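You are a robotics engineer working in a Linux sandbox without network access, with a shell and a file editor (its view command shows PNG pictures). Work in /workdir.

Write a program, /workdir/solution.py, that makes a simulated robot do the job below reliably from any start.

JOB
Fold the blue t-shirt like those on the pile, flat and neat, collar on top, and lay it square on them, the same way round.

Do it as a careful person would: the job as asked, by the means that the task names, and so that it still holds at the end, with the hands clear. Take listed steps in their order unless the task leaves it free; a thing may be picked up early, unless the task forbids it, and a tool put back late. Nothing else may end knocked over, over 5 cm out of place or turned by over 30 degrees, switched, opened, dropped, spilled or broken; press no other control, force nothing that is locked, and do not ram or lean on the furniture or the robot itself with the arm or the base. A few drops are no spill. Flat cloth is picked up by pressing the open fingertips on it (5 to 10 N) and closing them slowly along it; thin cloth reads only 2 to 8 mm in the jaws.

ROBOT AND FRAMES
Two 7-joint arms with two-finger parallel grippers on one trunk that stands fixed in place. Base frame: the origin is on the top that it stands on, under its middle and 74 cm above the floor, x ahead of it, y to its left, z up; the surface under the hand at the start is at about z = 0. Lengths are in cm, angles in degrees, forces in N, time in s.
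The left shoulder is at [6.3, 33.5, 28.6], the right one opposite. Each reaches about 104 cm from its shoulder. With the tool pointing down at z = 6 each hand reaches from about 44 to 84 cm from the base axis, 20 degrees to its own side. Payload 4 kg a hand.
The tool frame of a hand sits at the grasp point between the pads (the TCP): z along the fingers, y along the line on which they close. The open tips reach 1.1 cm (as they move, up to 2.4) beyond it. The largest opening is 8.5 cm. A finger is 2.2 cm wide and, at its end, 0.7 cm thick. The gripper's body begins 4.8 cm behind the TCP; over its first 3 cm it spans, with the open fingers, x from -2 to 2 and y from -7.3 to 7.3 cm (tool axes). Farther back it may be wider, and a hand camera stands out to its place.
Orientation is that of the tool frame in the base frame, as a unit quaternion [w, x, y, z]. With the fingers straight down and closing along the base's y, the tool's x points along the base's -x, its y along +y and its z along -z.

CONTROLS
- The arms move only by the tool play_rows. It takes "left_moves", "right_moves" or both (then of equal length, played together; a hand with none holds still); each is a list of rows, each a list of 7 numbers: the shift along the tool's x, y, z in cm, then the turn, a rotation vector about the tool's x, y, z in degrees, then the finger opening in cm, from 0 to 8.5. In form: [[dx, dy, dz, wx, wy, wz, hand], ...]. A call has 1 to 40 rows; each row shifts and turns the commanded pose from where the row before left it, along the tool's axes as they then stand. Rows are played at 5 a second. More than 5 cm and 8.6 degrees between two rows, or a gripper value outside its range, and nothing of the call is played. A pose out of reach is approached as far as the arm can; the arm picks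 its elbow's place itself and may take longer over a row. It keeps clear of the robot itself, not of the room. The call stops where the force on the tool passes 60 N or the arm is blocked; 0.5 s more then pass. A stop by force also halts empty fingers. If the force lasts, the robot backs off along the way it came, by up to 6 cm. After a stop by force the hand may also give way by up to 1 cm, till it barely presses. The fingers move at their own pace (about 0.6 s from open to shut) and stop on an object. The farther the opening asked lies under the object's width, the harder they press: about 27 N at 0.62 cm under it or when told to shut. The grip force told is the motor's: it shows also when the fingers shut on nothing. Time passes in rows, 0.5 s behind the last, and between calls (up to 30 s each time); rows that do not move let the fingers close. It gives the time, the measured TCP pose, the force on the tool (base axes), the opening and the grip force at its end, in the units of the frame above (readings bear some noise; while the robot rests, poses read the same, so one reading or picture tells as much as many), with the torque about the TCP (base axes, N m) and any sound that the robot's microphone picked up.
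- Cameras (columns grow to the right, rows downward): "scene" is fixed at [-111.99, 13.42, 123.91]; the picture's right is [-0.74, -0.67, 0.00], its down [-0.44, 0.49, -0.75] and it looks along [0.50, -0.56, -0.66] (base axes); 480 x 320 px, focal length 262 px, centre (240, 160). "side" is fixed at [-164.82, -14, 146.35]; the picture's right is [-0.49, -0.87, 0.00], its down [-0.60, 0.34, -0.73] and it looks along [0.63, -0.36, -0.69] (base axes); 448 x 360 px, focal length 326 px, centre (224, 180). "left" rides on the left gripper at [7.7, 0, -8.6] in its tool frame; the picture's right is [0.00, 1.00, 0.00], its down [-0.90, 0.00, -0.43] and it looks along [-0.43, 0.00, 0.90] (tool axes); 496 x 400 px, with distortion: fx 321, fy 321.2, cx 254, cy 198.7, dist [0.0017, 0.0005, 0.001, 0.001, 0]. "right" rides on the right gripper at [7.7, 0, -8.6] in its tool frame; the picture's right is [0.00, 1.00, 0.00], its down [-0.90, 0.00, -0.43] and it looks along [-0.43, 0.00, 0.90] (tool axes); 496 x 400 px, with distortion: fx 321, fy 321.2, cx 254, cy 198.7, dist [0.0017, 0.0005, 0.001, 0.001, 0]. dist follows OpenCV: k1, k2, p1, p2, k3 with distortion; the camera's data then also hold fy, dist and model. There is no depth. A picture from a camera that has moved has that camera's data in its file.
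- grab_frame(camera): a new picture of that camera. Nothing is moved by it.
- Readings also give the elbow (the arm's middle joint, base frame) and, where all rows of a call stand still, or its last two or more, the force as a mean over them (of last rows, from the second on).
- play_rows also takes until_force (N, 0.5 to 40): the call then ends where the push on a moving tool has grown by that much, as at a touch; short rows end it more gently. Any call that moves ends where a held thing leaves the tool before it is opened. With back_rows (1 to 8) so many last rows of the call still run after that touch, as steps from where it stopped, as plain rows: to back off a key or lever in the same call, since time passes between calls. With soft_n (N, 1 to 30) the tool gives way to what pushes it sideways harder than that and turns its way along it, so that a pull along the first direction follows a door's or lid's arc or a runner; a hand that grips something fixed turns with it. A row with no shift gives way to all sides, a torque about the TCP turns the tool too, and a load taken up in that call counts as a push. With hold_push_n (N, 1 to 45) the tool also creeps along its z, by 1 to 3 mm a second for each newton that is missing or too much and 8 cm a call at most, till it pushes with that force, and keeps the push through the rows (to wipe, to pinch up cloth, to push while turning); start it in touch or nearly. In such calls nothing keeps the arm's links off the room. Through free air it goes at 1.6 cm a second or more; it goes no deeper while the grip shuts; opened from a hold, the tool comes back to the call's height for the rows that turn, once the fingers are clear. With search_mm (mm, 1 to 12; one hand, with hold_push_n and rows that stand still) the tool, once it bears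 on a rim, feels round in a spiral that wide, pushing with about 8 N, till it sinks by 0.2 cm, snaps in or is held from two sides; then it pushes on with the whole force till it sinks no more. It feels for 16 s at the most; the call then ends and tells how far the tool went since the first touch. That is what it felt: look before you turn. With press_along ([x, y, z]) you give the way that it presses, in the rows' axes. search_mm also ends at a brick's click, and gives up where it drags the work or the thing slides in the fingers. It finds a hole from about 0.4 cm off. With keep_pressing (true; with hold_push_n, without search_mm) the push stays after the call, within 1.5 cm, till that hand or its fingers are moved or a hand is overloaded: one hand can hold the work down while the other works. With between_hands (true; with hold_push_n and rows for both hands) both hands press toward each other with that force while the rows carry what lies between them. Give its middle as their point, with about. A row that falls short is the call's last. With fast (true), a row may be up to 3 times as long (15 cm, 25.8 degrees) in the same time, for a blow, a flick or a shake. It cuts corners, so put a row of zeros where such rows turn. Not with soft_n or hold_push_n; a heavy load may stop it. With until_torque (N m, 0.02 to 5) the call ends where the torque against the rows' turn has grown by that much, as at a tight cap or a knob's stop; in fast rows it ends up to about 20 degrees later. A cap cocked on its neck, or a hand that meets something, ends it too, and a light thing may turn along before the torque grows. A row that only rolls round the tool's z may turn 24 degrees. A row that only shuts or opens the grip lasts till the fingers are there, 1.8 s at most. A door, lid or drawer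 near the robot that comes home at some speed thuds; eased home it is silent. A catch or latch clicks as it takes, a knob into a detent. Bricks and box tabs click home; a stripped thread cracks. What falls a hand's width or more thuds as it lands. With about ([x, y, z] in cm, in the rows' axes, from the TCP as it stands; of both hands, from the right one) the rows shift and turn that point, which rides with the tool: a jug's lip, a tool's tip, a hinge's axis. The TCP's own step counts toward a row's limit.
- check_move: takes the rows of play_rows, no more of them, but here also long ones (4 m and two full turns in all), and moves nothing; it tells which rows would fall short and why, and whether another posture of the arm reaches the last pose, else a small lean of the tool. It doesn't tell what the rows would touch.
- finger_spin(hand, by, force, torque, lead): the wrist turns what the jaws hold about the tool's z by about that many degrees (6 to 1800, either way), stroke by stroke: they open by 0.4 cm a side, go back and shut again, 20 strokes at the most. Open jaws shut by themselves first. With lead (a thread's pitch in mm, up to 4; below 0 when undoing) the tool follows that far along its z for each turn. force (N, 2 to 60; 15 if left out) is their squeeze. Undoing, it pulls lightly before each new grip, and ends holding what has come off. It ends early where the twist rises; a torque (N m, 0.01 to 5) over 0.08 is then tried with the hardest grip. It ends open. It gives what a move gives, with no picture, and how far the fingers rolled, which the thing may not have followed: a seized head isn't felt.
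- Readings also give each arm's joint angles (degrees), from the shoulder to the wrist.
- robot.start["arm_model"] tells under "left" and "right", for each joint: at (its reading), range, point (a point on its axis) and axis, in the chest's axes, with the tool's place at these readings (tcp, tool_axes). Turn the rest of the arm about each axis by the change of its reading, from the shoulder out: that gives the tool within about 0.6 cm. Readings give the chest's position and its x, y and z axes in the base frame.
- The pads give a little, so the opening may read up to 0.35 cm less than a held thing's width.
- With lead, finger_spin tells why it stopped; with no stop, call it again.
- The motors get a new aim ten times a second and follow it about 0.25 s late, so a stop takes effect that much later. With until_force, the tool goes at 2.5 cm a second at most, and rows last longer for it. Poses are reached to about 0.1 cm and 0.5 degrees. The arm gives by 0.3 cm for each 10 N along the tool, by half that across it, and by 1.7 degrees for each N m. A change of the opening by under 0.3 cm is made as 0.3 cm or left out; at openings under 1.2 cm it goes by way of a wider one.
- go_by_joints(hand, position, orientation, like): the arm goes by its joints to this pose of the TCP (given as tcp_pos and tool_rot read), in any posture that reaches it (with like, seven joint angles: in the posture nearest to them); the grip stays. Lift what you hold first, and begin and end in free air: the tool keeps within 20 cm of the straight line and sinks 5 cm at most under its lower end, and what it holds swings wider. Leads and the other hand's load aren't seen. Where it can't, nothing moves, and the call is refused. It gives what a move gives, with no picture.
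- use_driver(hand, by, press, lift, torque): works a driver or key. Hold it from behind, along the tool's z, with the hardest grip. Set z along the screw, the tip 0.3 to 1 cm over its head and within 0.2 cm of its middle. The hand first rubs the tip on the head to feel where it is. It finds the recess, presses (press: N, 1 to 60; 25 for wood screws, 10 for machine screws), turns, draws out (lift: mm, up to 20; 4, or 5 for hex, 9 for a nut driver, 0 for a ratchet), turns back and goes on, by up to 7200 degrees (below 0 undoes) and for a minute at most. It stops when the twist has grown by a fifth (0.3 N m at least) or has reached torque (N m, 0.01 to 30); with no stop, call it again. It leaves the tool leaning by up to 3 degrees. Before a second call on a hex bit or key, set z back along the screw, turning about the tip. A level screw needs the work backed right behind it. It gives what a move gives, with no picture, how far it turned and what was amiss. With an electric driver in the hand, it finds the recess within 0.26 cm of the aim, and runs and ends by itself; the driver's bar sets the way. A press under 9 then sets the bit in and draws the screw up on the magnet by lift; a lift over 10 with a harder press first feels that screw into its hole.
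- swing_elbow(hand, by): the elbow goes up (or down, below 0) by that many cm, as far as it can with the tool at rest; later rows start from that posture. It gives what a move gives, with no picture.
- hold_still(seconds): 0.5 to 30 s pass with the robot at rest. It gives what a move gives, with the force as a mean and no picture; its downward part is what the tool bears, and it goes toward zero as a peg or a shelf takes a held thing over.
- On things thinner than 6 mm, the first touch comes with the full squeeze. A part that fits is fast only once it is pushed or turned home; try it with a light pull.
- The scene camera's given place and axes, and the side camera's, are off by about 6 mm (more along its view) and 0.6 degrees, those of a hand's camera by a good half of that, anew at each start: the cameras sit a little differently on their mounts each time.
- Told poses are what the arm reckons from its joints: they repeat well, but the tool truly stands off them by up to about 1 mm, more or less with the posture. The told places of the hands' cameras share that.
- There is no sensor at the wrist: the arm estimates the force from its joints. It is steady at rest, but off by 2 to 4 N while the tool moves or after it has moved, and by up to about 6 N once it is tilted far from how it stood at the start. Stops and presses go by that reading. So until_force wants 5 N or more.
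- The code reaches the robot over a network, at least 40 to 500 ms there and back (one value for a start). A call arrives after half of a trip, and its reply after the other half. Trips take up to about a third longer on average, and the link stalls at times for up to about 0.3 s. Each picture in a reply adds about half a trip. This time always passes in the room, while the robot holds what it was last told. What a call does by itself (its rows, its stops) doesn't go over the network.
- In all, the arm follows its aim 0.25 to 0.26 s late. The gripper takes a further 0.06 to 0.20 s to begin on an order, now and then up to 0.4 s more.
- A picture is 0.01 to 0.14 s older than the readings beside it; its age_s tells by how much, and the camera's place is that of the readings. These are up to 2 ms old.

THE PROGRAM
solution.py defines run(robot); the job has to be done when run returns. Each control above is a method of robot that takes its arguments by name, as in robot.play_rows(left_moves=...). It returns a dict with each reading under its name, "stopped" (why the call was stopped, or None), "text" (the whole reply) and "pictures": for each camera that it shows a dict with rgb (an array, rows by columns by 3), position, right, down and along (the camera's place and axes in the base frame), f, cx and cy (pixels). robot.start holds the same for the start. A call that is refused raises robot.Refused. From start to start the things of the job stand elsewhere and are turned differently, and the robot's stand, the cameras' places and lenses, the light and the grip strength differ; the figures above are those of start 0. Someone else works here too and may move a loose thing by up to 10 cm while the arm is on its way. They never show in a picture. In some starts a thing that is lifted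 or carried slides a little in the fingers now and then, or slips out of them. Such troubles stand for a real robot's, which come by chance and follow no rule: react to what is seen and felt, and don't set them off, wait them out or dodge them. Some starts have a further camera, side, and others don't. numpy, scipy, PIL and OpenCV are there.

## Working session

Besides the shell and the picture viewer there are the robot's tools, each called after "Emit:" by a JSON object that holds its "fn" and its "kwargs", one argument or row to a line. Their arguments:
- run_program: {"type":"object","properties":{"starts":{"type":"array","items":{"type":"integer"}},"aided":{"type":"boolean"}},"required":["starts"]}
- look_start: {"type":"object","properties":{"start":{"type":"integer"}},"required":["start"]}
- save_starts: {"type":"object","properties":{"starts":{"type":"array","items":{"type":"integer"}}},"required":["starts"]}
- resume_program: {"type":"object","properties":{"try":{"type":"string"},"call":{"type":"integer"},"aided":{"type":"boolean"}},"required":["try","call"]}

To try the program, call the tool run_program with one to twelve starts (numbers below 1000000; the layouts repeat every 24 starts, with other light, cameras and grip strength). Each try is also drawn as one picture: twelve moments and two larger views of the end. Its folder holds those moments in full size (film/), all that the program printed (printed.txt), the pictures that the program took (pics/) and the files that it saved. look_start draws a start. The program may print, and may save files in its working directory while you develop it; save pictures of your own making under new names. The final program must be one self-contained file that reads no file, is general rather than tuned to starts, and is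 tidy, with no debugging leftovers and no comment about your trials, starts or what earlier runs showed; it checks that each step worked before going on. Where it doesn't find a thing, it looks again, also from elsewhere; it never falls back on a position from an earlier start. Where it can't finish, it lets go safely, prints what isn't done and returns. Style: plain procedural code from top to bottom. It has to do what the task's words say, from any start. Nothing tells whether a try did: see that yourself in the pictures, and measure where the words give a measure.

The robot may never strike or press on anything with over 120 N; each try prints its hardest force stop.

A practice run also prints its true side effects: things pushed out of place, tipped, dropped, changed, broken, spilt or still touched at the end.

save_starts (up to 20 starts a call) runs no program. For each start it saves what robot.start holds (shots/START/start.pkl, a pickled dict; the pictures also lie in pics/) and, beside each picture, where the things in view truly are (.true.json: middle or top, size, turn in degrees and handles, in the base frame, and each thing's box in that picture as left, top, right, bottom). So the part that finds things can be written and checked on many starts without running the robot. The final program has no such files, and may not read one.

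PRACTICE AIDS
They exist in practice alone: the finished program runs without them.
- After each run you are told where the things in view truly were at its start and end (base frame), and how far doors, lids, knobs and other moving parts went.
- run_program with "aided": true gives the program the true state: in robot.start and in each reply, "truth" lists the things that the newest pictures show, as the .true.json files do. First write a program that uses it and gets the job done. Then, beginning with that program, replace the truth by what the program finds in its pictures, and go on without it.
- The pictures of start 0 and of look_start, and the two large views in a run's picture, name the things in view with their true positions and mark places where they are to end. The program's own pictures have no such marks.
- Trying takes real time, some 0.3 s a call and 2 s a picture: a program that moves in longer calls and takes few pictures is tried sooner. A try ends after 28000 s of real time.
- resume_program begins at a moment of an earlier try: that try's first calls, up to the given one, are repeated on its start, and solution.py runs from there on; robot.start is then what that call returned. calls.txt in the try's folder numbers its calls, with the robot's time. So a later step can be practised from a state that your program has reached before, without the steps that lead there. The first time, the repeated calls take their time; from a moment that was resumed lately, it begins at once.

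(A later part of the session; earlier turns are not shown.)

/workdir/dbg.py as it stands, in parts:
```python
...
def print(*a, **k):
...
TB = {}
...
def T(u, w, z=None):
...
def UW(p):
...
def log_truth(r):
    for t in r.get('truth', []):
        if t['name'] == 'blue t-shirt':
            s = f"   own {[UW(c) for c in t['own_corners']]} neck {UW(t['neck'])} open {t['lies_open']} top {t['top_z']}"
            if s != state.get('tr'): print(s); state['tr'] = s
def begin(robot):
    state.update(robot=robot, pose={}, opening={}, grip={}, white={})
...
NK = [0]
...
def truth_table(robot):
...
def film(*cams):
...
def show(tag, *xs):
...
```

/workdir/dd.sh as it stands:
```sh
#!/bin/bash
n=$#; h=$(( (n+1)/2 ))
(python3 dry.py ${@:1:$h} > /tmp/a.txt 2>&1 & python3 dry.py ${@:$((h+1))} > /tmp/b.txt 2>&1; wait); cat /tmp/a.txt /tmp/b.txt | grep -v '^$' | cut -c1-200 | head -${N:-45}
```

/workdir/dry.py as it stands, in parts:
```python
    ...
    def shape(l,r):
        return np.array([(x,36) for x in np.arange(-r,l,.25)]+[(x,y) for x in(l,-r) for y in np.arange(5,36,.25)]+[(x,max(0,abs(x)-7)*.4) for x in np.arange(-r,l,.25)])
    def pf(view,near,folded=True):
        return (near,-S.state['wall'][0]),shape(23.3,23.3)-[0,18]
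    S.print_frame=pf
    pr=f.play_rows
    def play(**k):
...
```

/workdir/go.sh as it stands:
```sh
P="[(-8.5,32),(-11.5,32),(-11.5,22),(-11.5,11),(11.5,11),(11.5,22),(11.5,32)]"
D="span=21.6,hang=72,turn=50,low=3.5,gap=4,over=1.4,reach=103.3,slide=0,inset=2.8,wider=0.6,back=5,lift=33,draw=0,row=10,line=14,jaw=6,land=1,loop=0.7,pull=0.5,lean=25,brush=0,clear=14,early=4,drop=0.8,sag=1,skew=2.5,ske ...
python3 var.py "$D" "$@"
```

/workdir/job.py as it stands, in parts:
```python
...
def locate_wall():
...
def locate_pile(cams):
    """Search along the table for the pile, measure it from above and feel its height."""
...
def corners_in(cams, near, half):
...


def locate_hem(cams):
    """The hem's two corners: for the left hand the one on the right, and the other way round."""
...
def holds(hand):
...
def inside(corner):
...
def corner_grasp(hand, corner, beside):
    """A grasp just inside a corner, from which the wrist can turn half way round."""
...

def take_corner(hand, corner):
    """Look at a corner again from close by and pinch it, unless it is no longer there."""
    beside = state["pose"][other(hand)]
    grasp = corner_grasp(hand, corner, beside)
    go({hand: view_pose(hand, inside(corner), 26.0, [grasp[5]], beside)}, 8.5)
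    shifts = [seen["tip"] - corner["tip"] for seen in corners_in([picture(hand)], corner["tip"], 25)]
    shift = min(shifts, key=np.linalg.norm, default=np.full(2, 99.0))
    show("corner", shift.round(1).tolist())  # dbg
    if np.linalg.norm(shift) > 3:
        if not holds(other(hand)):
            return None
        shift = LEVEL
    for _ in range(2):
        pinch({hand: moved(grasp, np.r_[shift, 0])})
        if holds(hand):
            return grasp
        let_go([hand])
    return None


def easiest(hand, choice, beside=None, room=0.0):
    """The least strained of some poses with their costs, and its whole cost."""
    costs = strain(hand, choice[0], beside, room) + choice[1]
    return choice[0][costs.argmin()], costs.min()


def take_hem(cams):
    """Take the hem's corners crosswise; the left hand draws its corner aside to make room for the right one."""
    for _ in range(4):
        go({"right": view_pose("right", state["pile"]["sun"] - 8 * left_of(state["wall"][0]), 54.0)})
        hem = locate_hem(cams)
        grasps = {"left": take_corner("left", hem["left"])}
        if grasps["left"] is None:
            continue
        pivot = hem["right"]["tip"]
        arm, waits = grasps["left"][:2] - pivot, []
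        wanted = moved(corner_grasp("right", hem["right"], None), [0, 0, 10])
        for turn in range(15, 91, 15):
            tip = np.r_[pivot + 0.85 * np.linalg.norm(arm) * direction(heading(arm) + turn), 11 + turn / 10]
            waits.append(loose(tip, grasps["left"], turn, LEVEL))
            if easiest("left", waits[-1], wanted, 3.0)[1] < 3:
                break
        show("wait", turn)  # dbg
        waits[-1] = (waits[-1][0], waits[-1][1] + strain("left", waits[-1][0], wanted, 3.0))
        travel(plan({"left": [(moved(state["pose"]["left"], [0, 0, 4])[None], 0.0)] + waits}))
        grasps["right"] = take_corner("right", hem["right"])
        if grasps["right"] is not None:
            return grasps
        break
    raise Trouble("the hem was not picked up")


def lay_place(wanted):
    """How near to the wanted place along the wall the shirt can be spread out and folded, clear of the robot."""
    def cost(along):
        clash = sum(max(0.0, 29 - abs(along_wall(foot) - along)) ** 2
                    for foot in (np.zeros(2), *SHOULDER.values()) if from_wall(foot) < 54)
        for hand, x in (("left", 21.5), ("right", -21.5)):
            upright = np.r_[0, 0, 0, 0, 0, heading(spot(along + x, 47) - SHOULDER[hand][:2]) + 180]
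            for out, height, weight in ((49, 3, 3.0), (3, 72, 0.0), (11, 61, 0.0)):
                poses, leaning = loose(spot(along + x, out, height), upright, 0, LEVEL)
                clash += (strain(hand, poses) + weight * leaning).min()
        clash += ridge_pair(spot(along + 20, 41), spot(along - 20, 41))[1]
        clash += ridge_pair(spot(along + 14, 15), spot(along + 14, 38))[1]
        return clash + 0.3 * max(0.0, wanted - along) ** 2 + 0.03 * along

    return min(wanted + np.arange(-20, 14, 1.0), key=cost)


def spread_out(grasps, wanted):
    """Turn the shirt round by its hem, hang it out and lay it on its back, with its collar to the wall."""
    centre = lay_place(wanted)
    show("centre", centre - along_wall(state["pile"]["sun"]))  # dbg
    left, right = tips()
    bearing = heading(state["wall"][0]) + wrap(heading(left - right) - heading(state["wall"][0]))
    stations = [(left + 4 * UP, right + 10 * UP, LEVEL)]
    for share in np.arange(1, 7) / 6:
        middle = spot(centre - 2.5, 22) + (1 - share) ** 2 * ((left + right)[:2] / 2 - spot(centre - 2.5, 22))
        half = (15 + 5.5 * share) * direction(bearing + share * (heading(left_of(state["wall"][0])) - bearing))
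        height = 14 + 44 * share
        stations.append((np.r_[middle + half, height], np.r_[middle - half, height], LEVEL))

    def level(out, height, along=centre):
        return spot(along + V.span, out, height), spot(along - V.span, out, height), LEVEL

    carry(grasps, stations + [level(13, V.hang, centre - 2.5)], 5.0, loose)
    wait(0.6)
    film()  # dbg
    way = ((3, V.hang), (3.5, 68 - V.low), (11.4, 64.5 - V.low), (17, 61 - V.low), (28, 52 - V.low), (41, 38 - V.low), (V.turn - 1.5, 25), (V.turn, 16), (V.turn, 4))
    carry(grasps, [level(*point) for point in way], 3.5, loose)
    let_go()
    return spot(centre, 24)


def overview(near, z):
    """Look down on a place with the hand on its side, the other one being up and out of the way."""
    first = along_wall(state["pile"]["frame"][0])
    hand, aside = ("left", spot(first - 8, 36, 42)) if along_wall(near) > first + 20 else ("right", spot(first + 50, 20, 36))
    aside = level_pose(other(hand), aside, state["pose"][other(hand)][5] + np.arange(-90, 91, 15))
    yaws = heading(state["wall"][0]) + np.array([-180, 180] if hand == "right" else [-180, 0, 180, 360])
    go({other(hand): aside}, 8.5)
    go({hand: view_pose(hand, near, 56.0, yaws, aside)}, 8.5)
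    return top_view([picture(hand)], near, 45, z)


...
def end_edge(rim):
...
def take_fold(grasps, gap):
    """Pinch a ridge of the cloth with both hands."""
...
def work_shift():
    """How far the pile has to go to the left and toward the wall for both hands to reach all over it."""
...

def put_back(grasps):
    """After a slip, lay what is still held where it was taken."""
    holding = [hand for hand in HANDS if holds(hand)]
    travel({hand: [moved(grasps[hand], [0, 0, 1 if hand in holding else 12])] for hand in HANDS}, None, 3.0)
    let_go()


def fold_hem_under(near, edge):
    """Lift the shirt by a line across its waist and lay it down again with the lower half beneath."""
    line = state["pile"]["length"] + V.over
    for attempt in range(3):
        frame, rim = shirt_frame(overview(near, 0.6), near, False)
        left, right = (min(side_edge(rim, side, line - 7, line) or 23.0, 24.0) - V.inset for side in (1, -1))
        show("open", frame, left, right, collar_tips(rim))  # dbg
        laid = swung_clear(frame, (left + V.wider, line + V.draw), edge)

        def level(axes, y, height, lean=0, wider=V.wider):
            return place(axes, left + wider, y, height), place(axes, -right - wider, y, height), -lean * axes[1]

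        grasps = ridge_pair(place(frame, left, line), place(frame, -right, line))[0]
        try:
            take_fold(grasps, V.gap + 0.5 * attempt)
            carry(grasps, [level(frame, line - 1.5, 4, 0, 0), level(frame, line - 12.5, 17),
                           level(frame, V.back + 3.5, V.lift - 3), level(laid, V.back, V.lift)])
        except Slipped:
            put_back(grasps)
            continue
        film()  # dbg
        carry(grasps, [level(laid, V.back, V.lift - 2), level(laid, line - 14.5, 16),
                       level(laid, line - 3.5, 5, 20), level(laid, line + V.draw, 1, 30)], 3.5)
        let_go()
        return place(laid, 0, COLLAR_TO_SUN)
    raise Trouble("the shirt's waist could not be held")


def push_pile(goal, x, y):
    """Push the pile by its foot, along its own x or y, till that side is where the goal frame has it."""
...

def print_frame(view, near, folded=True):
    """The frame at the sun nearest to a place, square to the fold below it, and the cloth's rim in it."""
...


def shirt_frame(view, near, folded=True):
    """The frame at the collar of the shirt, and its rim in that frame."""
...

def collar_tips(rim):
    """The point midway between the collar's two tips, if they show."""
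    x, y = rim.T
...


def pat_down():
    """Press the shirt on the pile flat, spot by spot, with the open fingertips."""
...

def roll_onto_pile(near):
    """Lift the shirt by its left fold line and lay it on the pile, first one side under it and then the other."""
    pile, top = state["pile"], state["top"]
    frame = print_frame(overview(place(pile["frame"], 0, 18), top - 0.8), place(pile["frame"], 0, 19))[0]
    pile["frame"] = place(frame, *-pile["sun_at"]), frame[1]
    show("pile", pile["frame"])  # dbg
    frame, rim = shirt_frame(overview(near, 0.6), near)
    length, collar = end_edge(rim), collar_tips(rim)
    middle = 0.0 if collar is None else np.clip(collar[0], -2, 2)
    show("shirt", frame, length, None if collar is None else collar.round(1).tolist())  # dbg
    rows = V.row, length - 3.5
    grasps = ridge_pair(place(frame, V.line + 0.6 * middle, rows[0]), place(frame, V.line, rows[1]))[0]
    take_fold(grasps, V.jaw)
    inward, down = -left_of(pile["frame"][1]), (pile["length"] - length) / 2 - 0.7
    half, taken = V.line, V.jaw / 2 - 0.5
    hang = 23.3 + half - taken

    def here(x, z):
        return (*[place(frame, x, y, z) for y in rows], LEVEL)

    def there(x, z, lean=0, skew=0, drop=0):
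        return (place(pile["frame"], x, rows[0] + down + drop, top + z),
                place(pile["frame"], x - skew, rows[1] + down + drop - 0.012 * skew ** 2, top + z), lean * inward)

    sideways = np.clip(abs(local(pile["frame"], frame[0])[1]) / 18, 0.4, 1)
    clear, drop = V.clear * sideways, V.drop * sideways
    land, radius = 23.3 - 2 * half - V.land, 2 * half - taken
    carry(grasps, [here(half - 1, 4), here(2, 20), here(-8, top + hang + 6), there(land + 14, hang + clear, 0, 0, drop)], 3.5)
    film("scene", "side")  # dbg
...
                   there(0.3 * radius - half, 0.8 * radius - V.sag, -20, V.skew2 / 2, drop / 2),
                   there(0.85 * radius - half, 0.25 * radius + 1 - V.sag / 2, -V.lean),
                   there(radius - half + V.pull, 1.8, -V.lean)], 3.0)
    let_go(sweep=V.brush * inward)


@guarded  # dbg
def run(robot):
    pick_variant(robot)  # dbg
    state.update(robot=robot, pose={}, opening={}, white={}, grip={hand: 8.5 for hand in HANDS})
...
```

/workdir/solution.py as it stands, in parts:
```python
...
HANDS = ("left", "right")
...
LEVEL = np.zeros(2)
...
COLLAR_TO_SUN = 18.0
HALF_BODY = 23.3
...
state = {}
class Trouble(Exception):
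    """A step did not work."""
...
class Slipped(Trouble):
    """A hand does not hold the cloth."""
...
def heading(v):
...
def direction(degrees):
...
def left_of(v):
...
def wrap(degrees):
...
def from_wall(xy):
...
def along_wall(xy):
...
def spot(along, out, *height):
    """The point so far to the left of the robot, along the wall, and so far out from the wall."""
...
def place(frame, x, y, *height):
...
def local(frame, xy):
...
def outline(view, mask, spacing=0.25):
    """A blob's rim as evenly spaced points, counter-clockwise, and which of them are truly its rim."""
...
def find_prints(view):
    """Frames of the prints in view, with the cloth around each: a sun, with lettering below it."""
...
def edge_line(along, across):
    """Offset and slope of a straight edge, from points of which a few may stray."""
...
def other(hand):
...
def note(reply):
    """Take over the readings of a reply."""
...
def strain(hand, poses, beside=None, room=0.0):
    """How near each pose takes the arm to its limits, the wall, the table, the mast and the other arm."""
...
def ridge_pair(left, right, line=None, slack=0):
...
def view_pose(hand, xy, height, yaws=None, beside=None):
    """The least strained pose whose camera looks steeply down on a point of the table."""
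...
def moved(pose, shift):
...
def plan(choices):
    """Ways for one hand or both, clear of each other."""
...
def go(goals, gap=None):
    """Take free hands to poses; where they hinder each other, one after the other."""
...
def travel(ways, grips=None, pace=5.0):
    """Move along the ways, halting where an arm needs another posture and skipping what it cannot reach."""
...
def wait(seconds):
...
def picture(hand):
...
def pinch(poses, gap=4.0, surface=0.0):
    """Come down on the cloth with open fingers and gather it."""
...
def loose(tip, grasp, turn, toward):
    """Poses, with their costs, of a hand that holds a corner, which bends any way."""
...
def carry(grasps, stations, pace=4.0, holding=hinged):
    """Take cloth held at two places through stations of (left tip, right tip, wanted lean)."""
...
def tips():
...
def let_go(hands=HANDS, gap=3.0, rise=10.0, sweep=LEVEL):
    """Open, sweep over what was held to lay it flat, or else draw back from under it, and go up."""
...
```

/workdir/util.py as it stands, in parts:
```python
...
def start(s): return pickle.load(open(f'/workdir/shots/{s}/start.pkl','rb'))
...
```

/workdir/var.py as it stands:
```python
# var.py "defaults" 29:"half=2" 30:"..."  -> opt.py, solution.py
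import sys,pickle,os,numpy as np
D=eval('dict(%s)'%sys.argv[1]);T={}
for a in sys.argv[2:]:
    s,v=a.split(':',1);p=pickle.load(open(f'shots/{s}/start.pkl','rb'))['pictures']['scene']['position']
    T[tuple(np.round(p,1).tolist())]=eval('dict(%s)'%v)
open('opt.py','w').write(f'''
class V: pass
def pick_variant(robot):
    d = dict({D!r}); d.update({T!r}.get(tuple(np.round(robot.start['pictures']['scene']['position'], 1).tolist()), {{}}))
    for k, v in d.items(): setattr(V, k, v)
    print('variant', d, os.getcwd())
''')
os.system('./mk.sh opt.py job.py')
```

View /workdir/v/b.png

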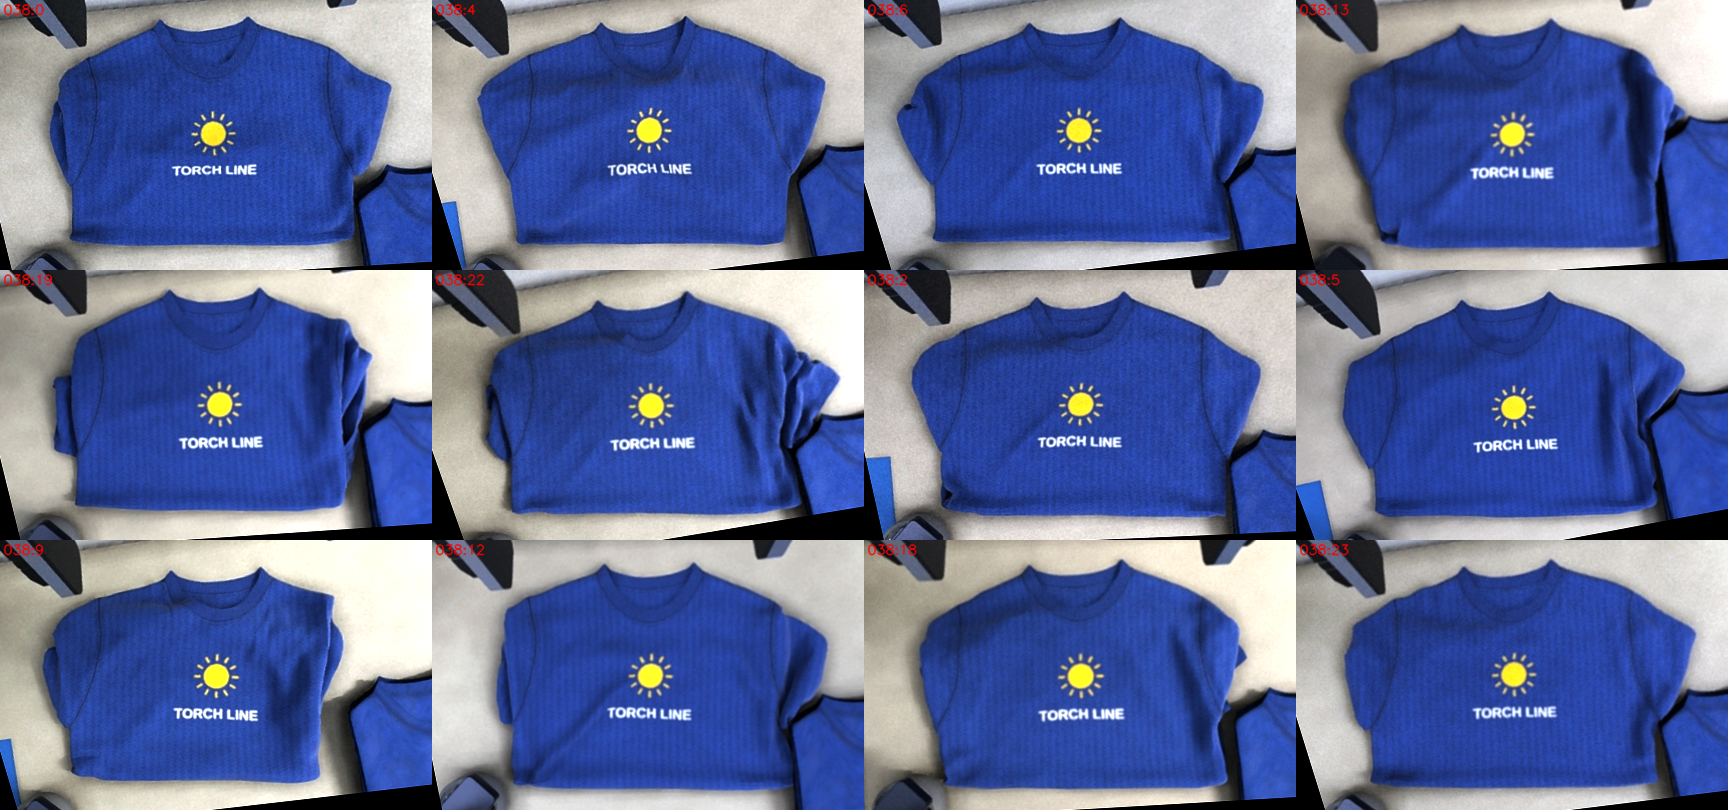

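View /workdir/v/a.png

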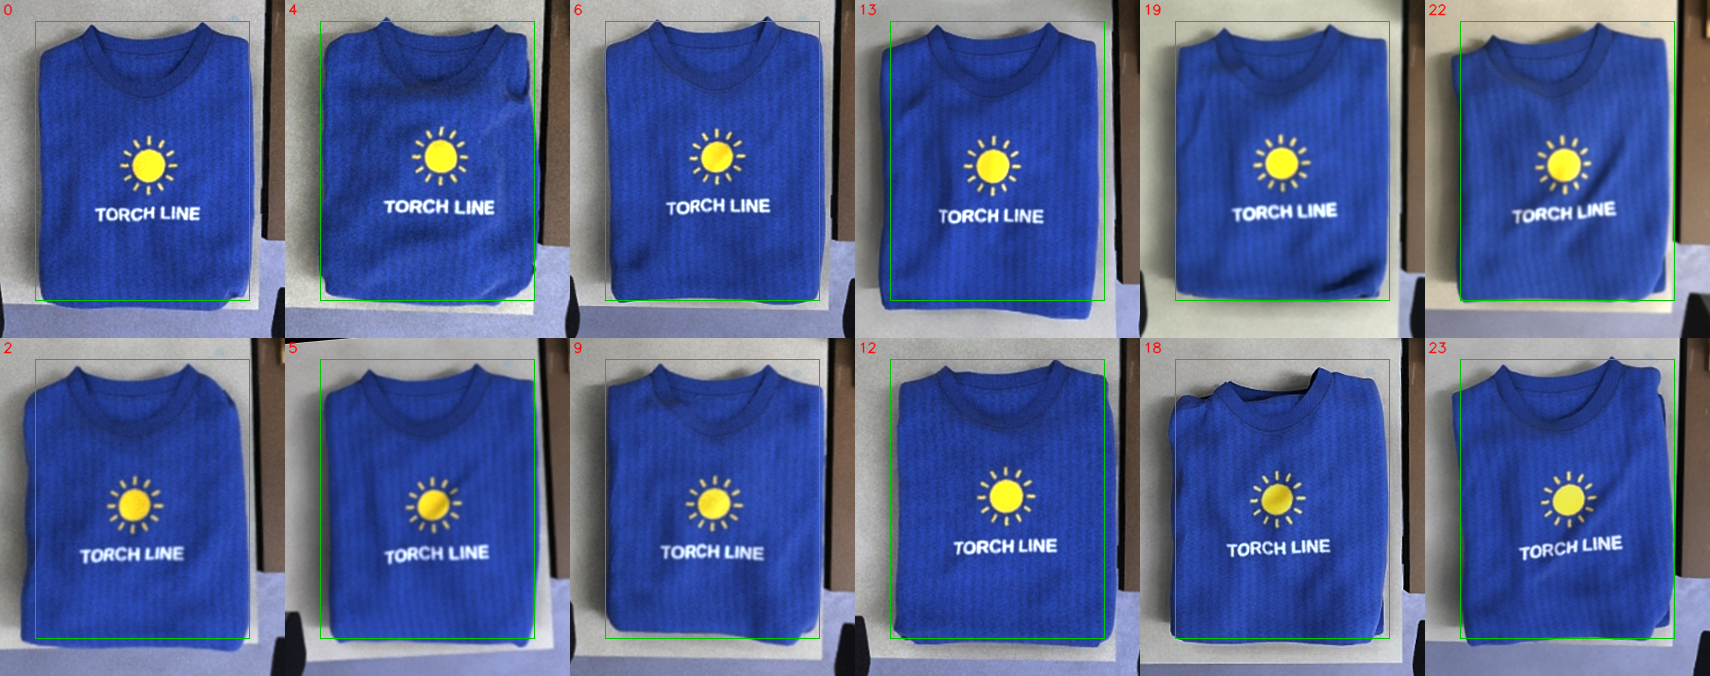

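```bash
cd /workdir; ls runs/038_start18 runs/038_start18/pics runs/038_start18/film | tr '\n' ' '; grep -A30 "\* shirt" runs/038_start18/log.txt | cut -c1-250 | head -24;  grep -A30 "\* shirt" runs/038_start12/log.txt | cut -c1-250 | head -20
```

```text
runs/038_start18: calls.txt cam01.pkl cam02.pkl cam03.pkl cam04.pkl cam05.pkl cam06.pkl cam07.pkl cam08.pkl cam09.pkl cam10.pkl cam11.pkl film film.png log.txt pics printed.txt solution.py  runs/038_start18/film: 00_0s.png 01_12s.png 02_33s.png 03_48s.png 04_63s.png 05_77s.png 06_94s.png 07_106s.png 08_126s.png 09_135s.png 10_166s.png 11_171s.png  runs/038_start18/pics: 000_left.json 000_left.png 000_right.json 000_right.png 000_scene.json 000_scene.png 000_side.json 000_side.png 002_left.json 002_left.png 003_right.json 003_right.png 005_right.json 005_right.png 013_left.json 013_left.png 016_left.json 016_left.png 022_right.json 022_right.png 029_scene.json 029_scene.png 036_left.json 036_left.png 044_scene.json 044_scene.png 057_right.json 057_right.png 061_left.json 061_left.png 068_scene.json 068_scene.png 069_side.json 069_side.png 075_right.json 075_right.png 076_scene.json 076_scene.png 077_side.json 077_side.png 092_right.json 092_right.png 093_scene.json 093_scene.png    * shirt ('F', [48.5, 7.2], -3.3) 36.68 [0.9, -0.5]
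[681s t=113.6] play  l:[63.5, 16.0, 11.3] [-7, -6, 223] F[2, 0, -1] o6.04 r:[64.3, 39.0, 11.4] [-6, -6, 223] F[-2, 0, 0] o6.0
      J [44, 23, 10, 122, -20, 40, -61] dE2 c1 [62, 21, -10, 126, -1, 42, -28] dE3 c0 lerr1 w12 rerr1 w49
[724s t=117.2] play  l:[63.4, 16.0, 2.9] [-6, -7, 223] F[1, -3, 7] o0.64 r:[64.4, 39.2, 2.9] [-6, -6, 223] F[0, 1, 10] o0.68
      J [38, 35, 3, 126, -28, 24, -52] dE0 c6 [63, 34, -8, 130, 1, 24, -28] dE3 c0 lerr1 w13 rerr1 w40
[747s t=118.3] wait  l:[63.4, 16.0, 2.9] [-6, -7, 223] F[0, -3, 7] o0.64 r:[64.4, 39.2, 2.9] [-6, -6, 223] F[0, 0, 10] o0.68
      J [38, 35, 3, 126, -28, 24, -52] dE0 c6 [63, 34, -8, 130, 1, 24, -28] dE3 c0
[882s t=125.7] play  l:[22.0, 38.3, 53.2] [32, -43, 223] F[0, -1, -6] o0.64 r:[20.0, 61.2, 54.5] [7, -19, 226] F[-2, 2, 2] o0.64
      J [71, 34, 19, 42, -5, 52, -103] dE2 c0 [27, -13, 36, 74, 26, 104, 65] dE8 c0 lerr2 w14 rerr2 w43
   own [[19.0, 41.2, 45.9], [21.5, 38.6, 14.9], [17.9, 43.7, 6.1], [22.3, 41.8, 35.1]] neck [20.7, 30.6, 40.0] open 0.08 top 54.5
   own [[18.9, 41.1, 45.9], [20.8, 38.6, 14.8], [16.9, 43.6, 6.2], [22.1, 41.8, 35.1]] neck [21.6, 30.7, 40.0] open 0.08 top 54.5
[1053s t=135.1] play  l:[25.0, 37.6, 7.6] [11, -23, 226] F[2, -1, 0] o0.6 r:[23.0, 60.5, 8.0] [-10, -2, 228] F[1, 0, 3] o0.64
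      J [63, 56, 7, 65, -12, 34, -98] dE1 c0 [8, 34, 54, 130, -29, 39, 115] dE15 c0 lerr4 w26 rerr4 w46
[1092s t=137.6] play  l:[26.2, 37.2, 17.7] [11, -23, 226] F[-1, 0, -1] o3.0 r:[22.8, 60.0, 17.9] [-10, -2, 228] F[1, 0, 1] o3.04
      J [64, 48, 8, 63, -12, 44, -99] dE2 c0 [23, 21, 69, 122, -13, 56, 102] dE12 c0 lerr0 w26 rerr0 w45
[1095s t=140.0] play  l:[62.5, 20.0, 38.5] [0, 0, 136] F[0, 0, 0] o8.53 r:[22.8, 60.0, 17.9] [-10, -2, 228] F[1, 0, 1] o3.04
      J [32, 6, -21, 86, 2, 88, -8] dE2 c0 [23, 22, 69, 122, -13, 56, 102] dE12 c0 lerr12 w16
[1096s t=141.7] play  l:[62.5, 20.0, 38.5] [0, 0, 136] F[0, 0, 0] o8.53 r:[11.8, 50.8, 45.2] [14, 14, 225] F[3, -1, 0] o8.48
      J [32, 6, -21, 86, 2, 88, -8] dE2 c0 [4, 17, 67, 72, -36, 105, 100] dE9 c0 rerr1 w53
   cam 10
   * end ('F', [12.6, 28.7], 2.6)
   own [[18.4, 40.2, 5.2], [9.3, 37.0, 5.1], [16.0, 42.3, 4.0], [8.6, 40.0, 5.3]] neck [11.7, 34.4, 4.1] open 0.28 top 9.4
[1099s t=143.4] swing right  l:[62.5, 20.0, 38.5] [0, 0, 136] F[0, 0, 0] o8.53 r:[11.8, 50.8, 45.2] [14, 14, 225] F[2, -1, 0] o8.48 right hand out of reach, approached as far as the arm can: row 1
      J [32, 6, -21, 86, 2, 88, -8] dE2 c0 [-2, 14, 56, 72, -32, 103, 96] dE7 c0
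   * shirt ('F', [47.5, 7.5], -3.5) 36.81 [0.3, -0.4]
[716s t=118.5] play  l:[62.2, 16.3, 11.2] [-7, -6, 222] F[0, 1, 0] o6.04 r:[63.5, 39.8, 11.3] [-7, -6, 222] F[1, 0, 0] o6.0
      J [39, 25, 3, 118, -16, 41, -65] dE0 c1 [46, 22, -26, 127, 8, 41, -35] dE6 c0 lerr1 w13 rerr0 w48
[717s t=120.2] swing right  l:[62.2, 16.4, 11.2] [-7, -6, 222] F[0, 1, 0] o6.04 r:[63.5, 39.8, 11.4] [-7, -6, 222] F[1, 0, 0] o6.0 right hand out of reach, approached as far as the arm can: row 1
      J [39, 25, 3, 118, -16, 41, -65] dE0 c0 [62, 19, -6, 128, -3, 41, -23] dE2 c0
[754s t=123.1] play  l:[62.0, 16.2, 3.0] [-6, -6, 222] F[-1, 0, 10] o0.76 r:[63.5, 39.4, 3.0] [-6, -6, 222] F[0, 2, 12] o0.8
      J [36, 36, 0, 122, -20, 25, -60] dE1 c3 [63, 33, -5, 132, -2, 23, -23] dE2 c0 lerr1 w12 rerr1 w40
[776s t=124.3] wait  l:[62.1, 16.2, 3.0] [-6, -6, 222] F[0, 0, 8] o0.76 r:[63.5, 39.4, 3.0] [-7, -6, 222] F[0, 2, 11] o0.68
      J [36, 36, 0, 122, -20, 25, -60] dE1 c3 [63, 33, -5, 132, -2, 23, -23] dE2 c0
[897s t=130.9] play  l:[22.8, 39.7, 53.8] [32, -44, 223] F[0, -2, -2] o0.64 r:[20.6, 63.0, 55.0] [2, -15, 226] F[2, 2, -2] o0.68
      J [70, 35, 13, 39, 0, 53, -106] dE1 c1 [32, -10, 50, 68, 22, 109, 73] dE6 c0 lerr1 w13 rerr1 w43
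   own [[20.0, 38.9, 43.1], [18.9, 39.4, 16.0], [14.1, 43.9, 6.3], [23.4, 44.2, 34.8]] neck [18.9, 31.4, 40.9] open 0.11 top 54.9
   own [[20.5, 38.8, 43.2], [19.6, 39.6, 15.9], [15.0, 44.0, 6.3], [24.7, 44.3, 35.1]] neck [19.1, 32.1, 40.6] open 0.1 top 54.9
[1064s t=139.8] play  l:[25.2, 39.1, 7.9] [11, -23, 226] F[2, -1, 0] o0.6 r:[23.3, 62.2, 8.0] [-10, -3, 228] F[2, -1, 2] o0.64
      J [63, 57, 4, 62, -8, 35, -102] dE1 c0 [6, 34, 55, 130, -30, 39, 118] dE15 c0 lerr2 w27 rerr2 w45
[1103s t=142.2] play  l:[26.5, 38.7, 17.8] [12, -23, 226] F[-1, 0, 0] o3.0 r:[23.2, 61.7, 18.0] [-10, -3, 228] F[2, 1, -2] o2.96
      J [64, 49, 5, 60, -7, 45, -103] dE1 c0 [21, 22, 71, 122, -14, 56, 106] dE13 c0 lerr1 w26 rerr1 w45
[1106s t=144.7] play  l:[62.9, 19.9, 38.3] [0, 0, 135] F[1, 1, 0] o8.52 r:[23.1, 61.7, 18.0] [-10, -3, 228] F[2, 0, -1] o2.96
      J [25, 7, -29, 86, 3, 88, -9] dE3 c0 [21, 22, 71, 122, -14, 56, 106] dE13 c0 lerr15 w16
[1108s t=146.4] play  l:[62.9, 20.0, 38.3] [0, 0, 135] F[0, 0, 1] o8.52 r:[12.3, 52.3, 45.2] [14, 14, 225] F[-1, -1, 0] o8.52
```

```bash
cd /workdir && cat xp.py | head -60; cat hmap.py
```

```text
def stereo(u, w, z=0, yaw=225):
    for du, dw in ((-10, 0), (-3, 4), (3, -3), (10, 1)):
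        p = view_pose('right', T(u, w + 1), 48 + z, [yaw])
        p[:2] += T(du, dw) - T(0, 0)
        travel({'right': [p]}, {'right': 8.5}, 9); picture('right')
    film()

def pats(frame, spots, press, gap=8.5, top=3.9, up=5.5):
    end = TIP - 0.07 * (gap / 2) ** 2
    yaw = heading(frame[1])
    yaw = state['pose']['right'][5] + wrap(yaw - state['pose']['right'][5])
    lows = [np.r_[place(frame, x, y), top + press + end, 0, 0, yaw] for x, y in spots]
    go({'right': moved(lows[0], [0, 0, 9])}, gap)
    travel({"right": [moved(low, [0, 0, z]) for low in lows for z in (up, 1.5, 0, 0.1, 0.05, up)]}, None, 7.0)


def peek(u, w, yaw=225):
    # low look from the front right
    p = np.r_[T(u - 6, w + 10, 9), 45 * direction(yaw + 180 + 25), yaw + 25 + 180 - 360]
    go({'right': p}, 8.5); picture('right')
def over_view():
    go({'right': view_pose('right', T(14, 48), 50, [225])}, 8.5); picture('right'); film()
def stroke(frame, pts, gap=0.0, top=3.9, yawoff=0, pace=2.0):
    end = TIP - 0.07 * (gap / 2) ** 2
    yaw = heading(frame[1]) % 360 + yawoff
    ps = [np.r_[place(frame, x, y), top + z + end, 0, 0, yaw] for x, y, z in pts]
    go({'right': moved(ps[0], [0, 0, 4])}, gap)
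    travel({'right': ps + [moved(ps[-1], [0, 0, 7])]}, None, pace)
# hmap.py RUN u0 u1 w0 w1 zbase groups(comma lists of picture numbers)
import sys,glob
from util import *
run=sorted(glob.glob(f'runs/{sys.argv[1]}*'))[-1];s=int(run.split('start')[1]);u0,u1,w0,w1,zb=map(float,sys.argv[2:7])
k=8;out=[]
for grp in sys.argv[7:]:
    cams=[loadpic(glob.glob(f'{run}/pics/{int(n):03d}_*.png')[0]) for n in grp.split(',')]
    zs=np.arange(zb-0.5,zb+8,0.2);vol=[];rgbs=[]
    for z in zs:
        ims=[tortho(c,s,z,u0,u1,w0,w1,k,False).astype(np.float32) for c in cams]
        g=[np.log(i.sum(2)+20) for i in ims];g=[cv2.GaussianBlur(a,(0,0),1.2)-cv2.GaussianBlur(a,(0,0),10) for a in g]
        g=[a/np.sqrt(cv2.GaussianBlur(a*a,(0,0),6)+1e-4) for a in g]
        vol.append(cv2.GaussianBlur(np.var(g,0),(0,0),7));rgbs.append(np.median(ims,0))
    vol=np.array(vol);i=vol.argmin(0);h=cv2.medianBlur(zs[i].astype(np.float32),5)-zb
    rgb=np.take_along_axis(np.array(rgbs),i[None,...,None],0)[0].astype(np.uint8)
    blue=(rgb[...,0].astype(int)-rgb[...,2]>15)
    col=cv2.applyColorMap(np.clip(h/7*255,0,255).astype(np.uint8),cv2.COLORMAP_TURBO);col[~blue]//=4
    for y in range(16,h.shape[0],28):
        for x in range(14,h.shape[1],32):
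            if blue[y,x]: cv2.putText(col,f'{h[y,x]:.1f}',(x-12,y+4),0,.38,(0,0,0))
    print(np.percentile(h[blue],[5,25,50,75,95]).round(1));out+=[rgb,col]
cv2.imwrite('v/a.png',mont(out,4))
```

```bash
cd /workdir && python3 - <<'E'
s=open('job.py').read()

# ---- take_hem
a=s.index('def take_hem(');b=s.index('def lay_place(')
s=s[:a]+'''def make_room(grasp, corner):
    """Draw the left hand's corner aside, round the other corner, till the right hand can get at that."""
    arm, waits = grasp[:2] - corner["tip"], []
    wanted = moved(corner_grasp("right", corner, None), [0, 0, 10])
    for turn in range(15, 91, 15):
        tip = np.r_[corner["tip"] + 0.85 * np.linalg.norm(arm) * direction(heading(arm) + turn), 11 + turn / 10]
        waits.append(loose(tip, grasp, turn, LEVEL))
        if easiest("left", waits[-1], wanted, 3.0)[1] < 3:
            break
    show("wait", turn)  # dbg
    waits[-1] = (waits[-1][0], waits[-1][1] + strain("left", waits[-1][0], wanted, 3.0))
    travel(plan({"left": [(moved(state["pose"]["left"], [0, 0, 4])[None], 0.0)] + waits}))


def put_back(grasps):
    """After a slip, lay what is still held where it was taken."""
    holding = [hand for hand in grasps if holds(hand)]
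    for hand in holding:
        if np.linalg.norm((grasps[hand] - state["pose"][hand])[:3]) > 20:
            go({hand: moved(grasps[hand], [0, 0, 12])})
        travel({hand: [moved(grasps[hand], [0, 0, 1])]}, None, 3.0)
    let_go(grasps)


def spread_shirt(cams, wanted):
    """Take the hem's corners crosswise and spread the shirt out by them."""
    centre = lay_place(wanted)
    show("centre", centre - along_wall(state["pile"]["sun"]))  # dbg
    for _ in range(4):
        go({"right": view_pose("right", state["pile"]["sun"] - 8 * left_of(state["wall"][0]), 54.0)})
        hem, grasps = locate_hem(cams), {}
        try:
            take_corner("left", hem["left"], grasps)
            make_room(grasps["left"], hem["right"])
            take_corner("right", hem["right"], grasps)
            spread_out(grasps, centre)
            return spot(centre, 24)
        except Slipped:
            if grasps:
                put_back(grasps)
    raise Trouble("the hem could not be held")


'''+s[b:]
a=s.index('def take_corner(');b=s.index('def easiest(')
s=s[:a]+'''def take_corner(hand, corner, grasps):
    """Look at a corner again from close by, pinch it and add that grasp to the others."""
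    beside = state["pose"][other(hand)]
    grasp = corner_grasp(hand, corner, beside)
    go({hand: view_pose(hand, inside(corner), 26.0, [grasp[5]], beside)}, 8.5)
    shifts = [seen["tip"] - corner["tip"] for seen in corners_in([picture(hand)], corner["tip"], 25)]
    shift = min(shifts, key=np.linalg.norm, default=np.full(2, 99.0))
    show("corner", shift.round(1).tolist())  # dbg
    if np.linalg.norm(shift) > 3:
        if not grasps:
            raise Slipped("the hem's corner is no longer there")
        shift = LEVEL
    for gap in (4.0, 5.0):
        pinch({hand: moved(grasp, np.r_[shift, 0])}, gap)
        if holds(hand):
            grasps[hand] = grasp
            return
        let_go([hand])
    raise Slipped("the hem's corner was not caught")


'''+s[b:]
s=s.replace('''def spread_out(grasps, wanted):''','''def spread_out(grasps, centre):''').replace('''    centre = lay_place(wanted)
    show("centre", centre - along_wall(state["pile"]["sun"]))  # dbg
    left, right = tips()''','''    left, right = tips()''').replace('''    let_go()
    return spot(centre, 24)
''','''    let_go()
''')
a=s.index('def put_back(grasps):\n    """After a slip, lay what is still held where it was taken."""\n    holding = [hand for hand in HANDS');b=s.index('def fold_hem_under(')
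s=s[:a]+s[b:]

# ---- looking
s=s.replace("def overview(near, z):","def overview(near, z, height):").replace("view_pose(hand, near, 56.0, yaws, aside)","view_pose(hand, near, height, yaws, aside)")
a=s.index('def print_frame(');b=s.index('def collar_tips(')
s=s[:a]+'''def see_print(near, z, folded=True):
    """The frame at the sun nearest to a place, square to the fold below it, and the cloth's rim in it."""
    for out, height in ((0, 56), (6, 50), (-6, 60)):
        view = overview(near - out * state["wall"][0], z, height)
        prints = sorted(find_prints(view), key=lambda found: np.linalg.norm(found[0][0] - near))
        if prints and np.linalg.norm(prints[0][0][0] - near) < 16:
            break
    else:
        raise Trouble("the print of a shirt was not found where it should lie")
    frame, (rim, real) = prints[0][0], outline(view, prints[0][1])
    if frame[1] @ state["wall"][0] > -0.9:
        raise Trouble("a shirt does not lie with its collar to the wall")
    for _ in range(2 * folded):
        x, y = local(frame, rim[real]).T
        end = edge_line(*[axis[(np.abs(x) < 10) & (y > 9) & (y < 25)] for axis in (x, y)])
        frame = frame[0], direction(heading(frame[1]) + np.degrees(np.arctan(end[1] if end else 0)))
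    return frame, local(frame, rim[real])


def see_shirt(near, folded=True):
    """The frame at the collar of the shirt on the table, and its rim in that frame."""
    frame, rim = see_print(near, 0.6, folded)
    return (place(frame, 0, -COLLAR_TO_SUN), frame[1]), rim + [0, COLLAR_TO_SUN]


def see_pile():
    """Find the pile again by the print on its top."""
    pile = state["pile"]
    frame = see_print(place(pile["frame"], *pile["sun_at"]), pile["print_height"])[0]
    down = direction(heading(frame[1]) - pile["print_turn"])
    pile["frame"] = place((frame[0], down), *-pile["sun_at"]), down
    show("pile", pile["frame"])  # dbg


def move_pile(goal):
    """Slide the pile to a frame, nearer to the wall only while it is not to the left, and look that it got there."""
    for _ in range(3):
        x, y = local(state["pile"]["frame"], goal[0])
        pushes = [push for push, far in (((np.sign(x), 0), x), ((0, np.sign(y)), y)) if abs(far) > 2.2]
        if not pushes:
            return
        for push in pushes[::-1] if y < 0 else pushes:
            push_pile(goal, *push)
        see_pile()
    if np.linalg.norm(state["pile"]["frame"][0] - goal[0]) > 4:
        raise Trouble("the pile did not slide to its place")


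'''+s[b:]
s=s.replace("frame, rim = shirt_frame(overview(near, 0.6), near, False)","frame, rim = see_shirt(near, False)")

# ---- roll
a=s.index('def roll_onto_pile(')
s=s[:a]+'''def roll_onto_pile(near):
    """Lift the shirt by its left fold line and lay it on the pile, first one side under it and then the other."""
    pile, top = state["pile"], state["top"]
    half, taken = V.line, V.jaw / 2 - 0.5
    hang, land, radius = HALF_BODY + half - taken, HALF_BODY - 2 * half - V.land, 2 * half - taken
    inward = -left_of(pile["frame"][1])
    for _ in range(3):
        frame, rim = see_shirt(near)
        length, collar = end_edge(rim), collar_tips(rim)
        show("shirt", frame, length, None if collar is None else collar.round(1).tolist())  # dbg
        if abs(length - pile["length"]) > 6:
            raise Trouble("the hem did not fold under")
        middle = 0.0 if collar is None else np.clip(collar[0], -2, 2)
        rows, down = (V.row, length - 3.5), (pile["length"] - length) / 2 + V.down
        sideways = np.clip(abs(local(pile["frame"], frame[0])[1]) / 18, 0.4, 1)
        drop = V.drop * (0.3 + 0.7 * sideways)

        def here(x, z):
            return (*[place(frame, x, y, z) for y in rows], LEVEL)

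        def there(x, z, lean=0, skew=0, lower=0):
            return (place(pile["frame"], x, rows[0] + down + lower, top + z),
                    place(pile["frame"], x - skew, rows[1] + down + lower - 0.012 * skew ** 2, top + z), lean * inward)

        grasps = ridge_pair(place(frame, half + 0.6 * middle, rows[0]), place(frame, half, rows[1]))[0]
        try:
            take_fold(grasps, V.jaw)
            carry(grasps, [here(half - 1, 4), here(2, 20), here(-8, top + hang + 6),
                           there(land + 14, hang + V.clear * sideways, 0, 0, drop)], 3.5)
        except Slipped:
            put_back(grasps)
            continue
        wait(0.6)
        film()  # dbg
        carry(grasps, [there(land + V.early, hang + 5, 0, V.skew / 2, drop), there(land, hang, 0, V.skew, drop),
                       there(-half - V.loop, radius, 0, V.skew2, drop), there(-half, radius - V.sag, -10, V.skew2, drop),
                       there(0.3 * radius - half, 0.8 * radius - V.sag, -20, V.skew2 / 2, V.mid),
                       there(0.85 * radius - half, 0.25 * radius + 1 - V.sag / 2, -V.lean, 0, V.mid / 3),
                       there(radius - half + V.pull, 1.8, -V.lean)], 3.0)
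        let_go()
        return
    raise Trouble("the shirt's side could not be held")


def check_stack():
    """Measure the shirt on the pile; from now on its print tells where the pile is."""
    pile = state["pile"]
    height = state["top"] + 1.5
    frame, rim = see_print(place(pile["frame"], *pile["sun_at"]), height)
    pile.update(sun_at=local(pile["frame"], frame[0]), print_height=height,
                print_turn=wrap(heading(frame[1]) - heading(pile["frame"][1])))
    outside = np.abs(rim + pile["sun_at"] - [0, pile["length"] / 2]) - np.array([pile["width"], pile["length"]]) / 2
    show("end", pile["frame"])  # dbg
    show("stack", pile["sun_at"].round(1).tolist(), pile["print_turn"], outside.max(0).round(1).tolist())  # dbg
    return outside.max() < 3.2 and abs(pile["sun_at"][0]) < 2.5 and abs(pile["print_turn"]) < 8


def put_down():
    """Lower what the hands still hold to the table and let go of it."""
    if any(map(holds, HANDS)):
        lows = [spot(along_wall(tip), np.clip(from_wall(tip), 18, 40), min(tip[2], 12)) for tip in tips()]
        try:
            carry(dict(state["pose"]), [(*lows, LEVEL)], 4.0, loose)
        except Trouble:
            print("The shirt could not be lowered all the way.")
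    let_go()


def fold_onto_pile():
    cams = locate_pile(locate_wall())
    truth_table(state["robot"])  # dbg
    pile = state["pile"]
    pile.update(sun_at=local(pile["frame"], pile["sun"]), print_height=state["top"] - 0.8, print_turn=0.0)
    left, back = work_shift()
    show("shift", left, back)  # dbg
    work = place(pile["frame"], left, -back), pile["frame"][1]
    edge = along_wall(place(work, pile["width"] / 2 + 0.8, 8))
    near = fold_hem_under(spread_shirt(cams, edge + 26), edge)
    see_pile()
    state["home"] = pile["frame"]
    move_pile((work[0], pile["frame"][1]))
    roll_onto_pile(near)
    stereo()  # dbg
    pat_down()
    neat = check_stack()
    stereo()  # dbg
    move_pile(state["home"])
    show("end", pile["frame"])  # dbg
    film("scene", "right")  # dbg
    if not neat:
        print("The shirt is on the pile, but not square on it.")


@guarded  # dbg
def run(robot):
    pick_variant(robot)  # dbg
    state.update(robot=robot, pose={}, opening={}, white={}, grip={hand: 8.5 for hand in HANDS}, home=None)
    note(robot.start)
    try:
        fold_onto_pile()
    except (Trouble, robot.Refused) as trouble:
        builtins.print("EXC", repr(trouble)); print(traceback.format_exc())  # dbg
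        print("The job is not done:", trouble)
        try:
            put_down()
            if state["home"]:
                move_pile(state["home"])
        except (Trouble, robot.Refused) as trouble:
            print("Things could not be put back:", trouble)
'''
open('job.py','w').write(s)
d=open('dbg.py').read()
d=d.replace('''            if s != state.get('tr'): print(s); state['tr'] = s''','''            if s != state.get('tr'): print(s); state['tr'] = s
        if t['name'].startswith('folded') and t['centre'][2] > 2: print('   slab', UW(t['centre']), round(t['yaw'] + 90 - TB['ang'], 1))''')
d+='''
def stereo():
    if os.environ.get('FAKE') or not V.stereo: return
    fr = state['pile']['frame']; near = place(fr, 0, 18)
    overview(near, 5, 52); p0 = state['pose']['right'].copy(); n = NK[0]
    for dx, dy in ((-9, -2), (-5, -9), (4, -7)):
        travel({'right': [moved(p0, np.r_[place(fr, dx, dy) - fr[0], 0])]}, None, 9); picture('right')
    film('right'); show('stereo', fr, n)
'''
open('dbg.py','w').write(d)
open('var.py','w').write('''# var.py "defaults" 29:"half=2" 30:"..."  -> opt.py, solution.py
import sys,os
D=eval('dict(%s)'%sys.argv[1]);T={}
for a in sys.argv[2:]:
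    ss,v=a.split(':',1)
    for s in ss.split(','): T.setdefault(int(s),{}).update(eval('dict(%s)'%v))
open('opt.py','w').write(f\'\'\'
import re
class V: pass
def pick_variant(robot):
    m = re.search(r'start(\\\\d+)', os.environ.get('START', os.getcwd())); d = dict({D!r}); own = {T!r}.get(int(m.group(1)) if m else -1, {{}}); d.update(own)
    for k, v in d.items(): setattr(V, k, v)
    print('variant', own, os.getcwd())
\'\'\')
os.system('./mk.sh opt.py job.py')
''')
g=open('go.sh').read()
g=g.replace('gap=4,over=1.4','gap=5,over=0.7').replace('lift=33,draw=0','lift=32,draw=-0.5').replace('drop=0.8','drop=1.3,mid=0.6,down=-1.2,stereo=1').replace('slide=0','slide=0.2')
open('go.sh','w').write(g)
y=open('dry.py').read()
y=y.replace('''    def pf(view,near,folded=True):
        return (near,-S.state['wall'][0]),shape(23.3,23.3)-[0,18]
    S.print_frame=pf
''','''    def pf(near,z,folded=True):
        S.overview(near,z,56)
        return (near,-S.state['wall'][0] if z<1 else S.state['pile']['frame'][1]),shape(23.3,23.3)-[0,18]
    S.see_print=pf;os.environ['START']=f'start{n}'
''')
open('dry.py','w').write(y)
E
head -1 runs/038_start18/log.txt | grep -o "/[a-z].*"; cat go.sh; bash go.sh; N=40 ./dd.sh 0 3 2 8
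```

```text
/workdir/runs/038_start18
P="[(-8.5,32),(-11.5,32),(-11.5,22),(-11.5,11),(11.5,11),(11.5,22),(11.5,32)]"
D="span=21.6,hang=72,turn=50,low=3.5,gap=5,over=0.7,reach=103.3,slide=0.2,inset=2.8,wider=0.6,back=5,lift=32,draw=-0.5,row=10,line=14,jaw=6,land=1,loop=0.7,pull=0.5,lean=25,brush=0,clear=14,early=4,drop=1.3,mid=0.6,down=-1.2,stereo=1,sag=1,skew=2.5,skew2=5.2,press=0.7,pats=$P"
python3 var.py "$D" "$@"
===== 0 B
* shift 12.0 * centre 44.0 * wait 15 * swung 7.0 
 sim t 171 postures 1 cpu 15
===== 3 A
* shift 10.0 * centre 57.0 * wait 30 
   !! fold_onto_pile>spread_shirt>spread_out>carry {'arms': 2.9} 
   !! fold_onto_pile>spread_shirt>spread_out>let_go {'arms': 3.8} 
   !! fold_onto_pile>move_pile>push_pile>go {'rwall': 1.0} 
   !! fold_onto_pile>move_pile>push_pile {'rwall': 1.0} 
 sim t 205 postures 2 cpu 16
===== 2 B
* shift 17.0 * centre 49.0 * wait 15 * swung 7.0 
 sim t 161 postures 0 cpu 16
===== 8 A
* shift 10.0 * centre 57.0 * wait 45 
   !! fold_onto_pile>move_pile>push_pile>go {'rwall': 1.0} 
   !! fold_onto_pile>move_pile>push_pile {'rwall': 1.0} 
 sim t 191 postures 1 cpu 16
```

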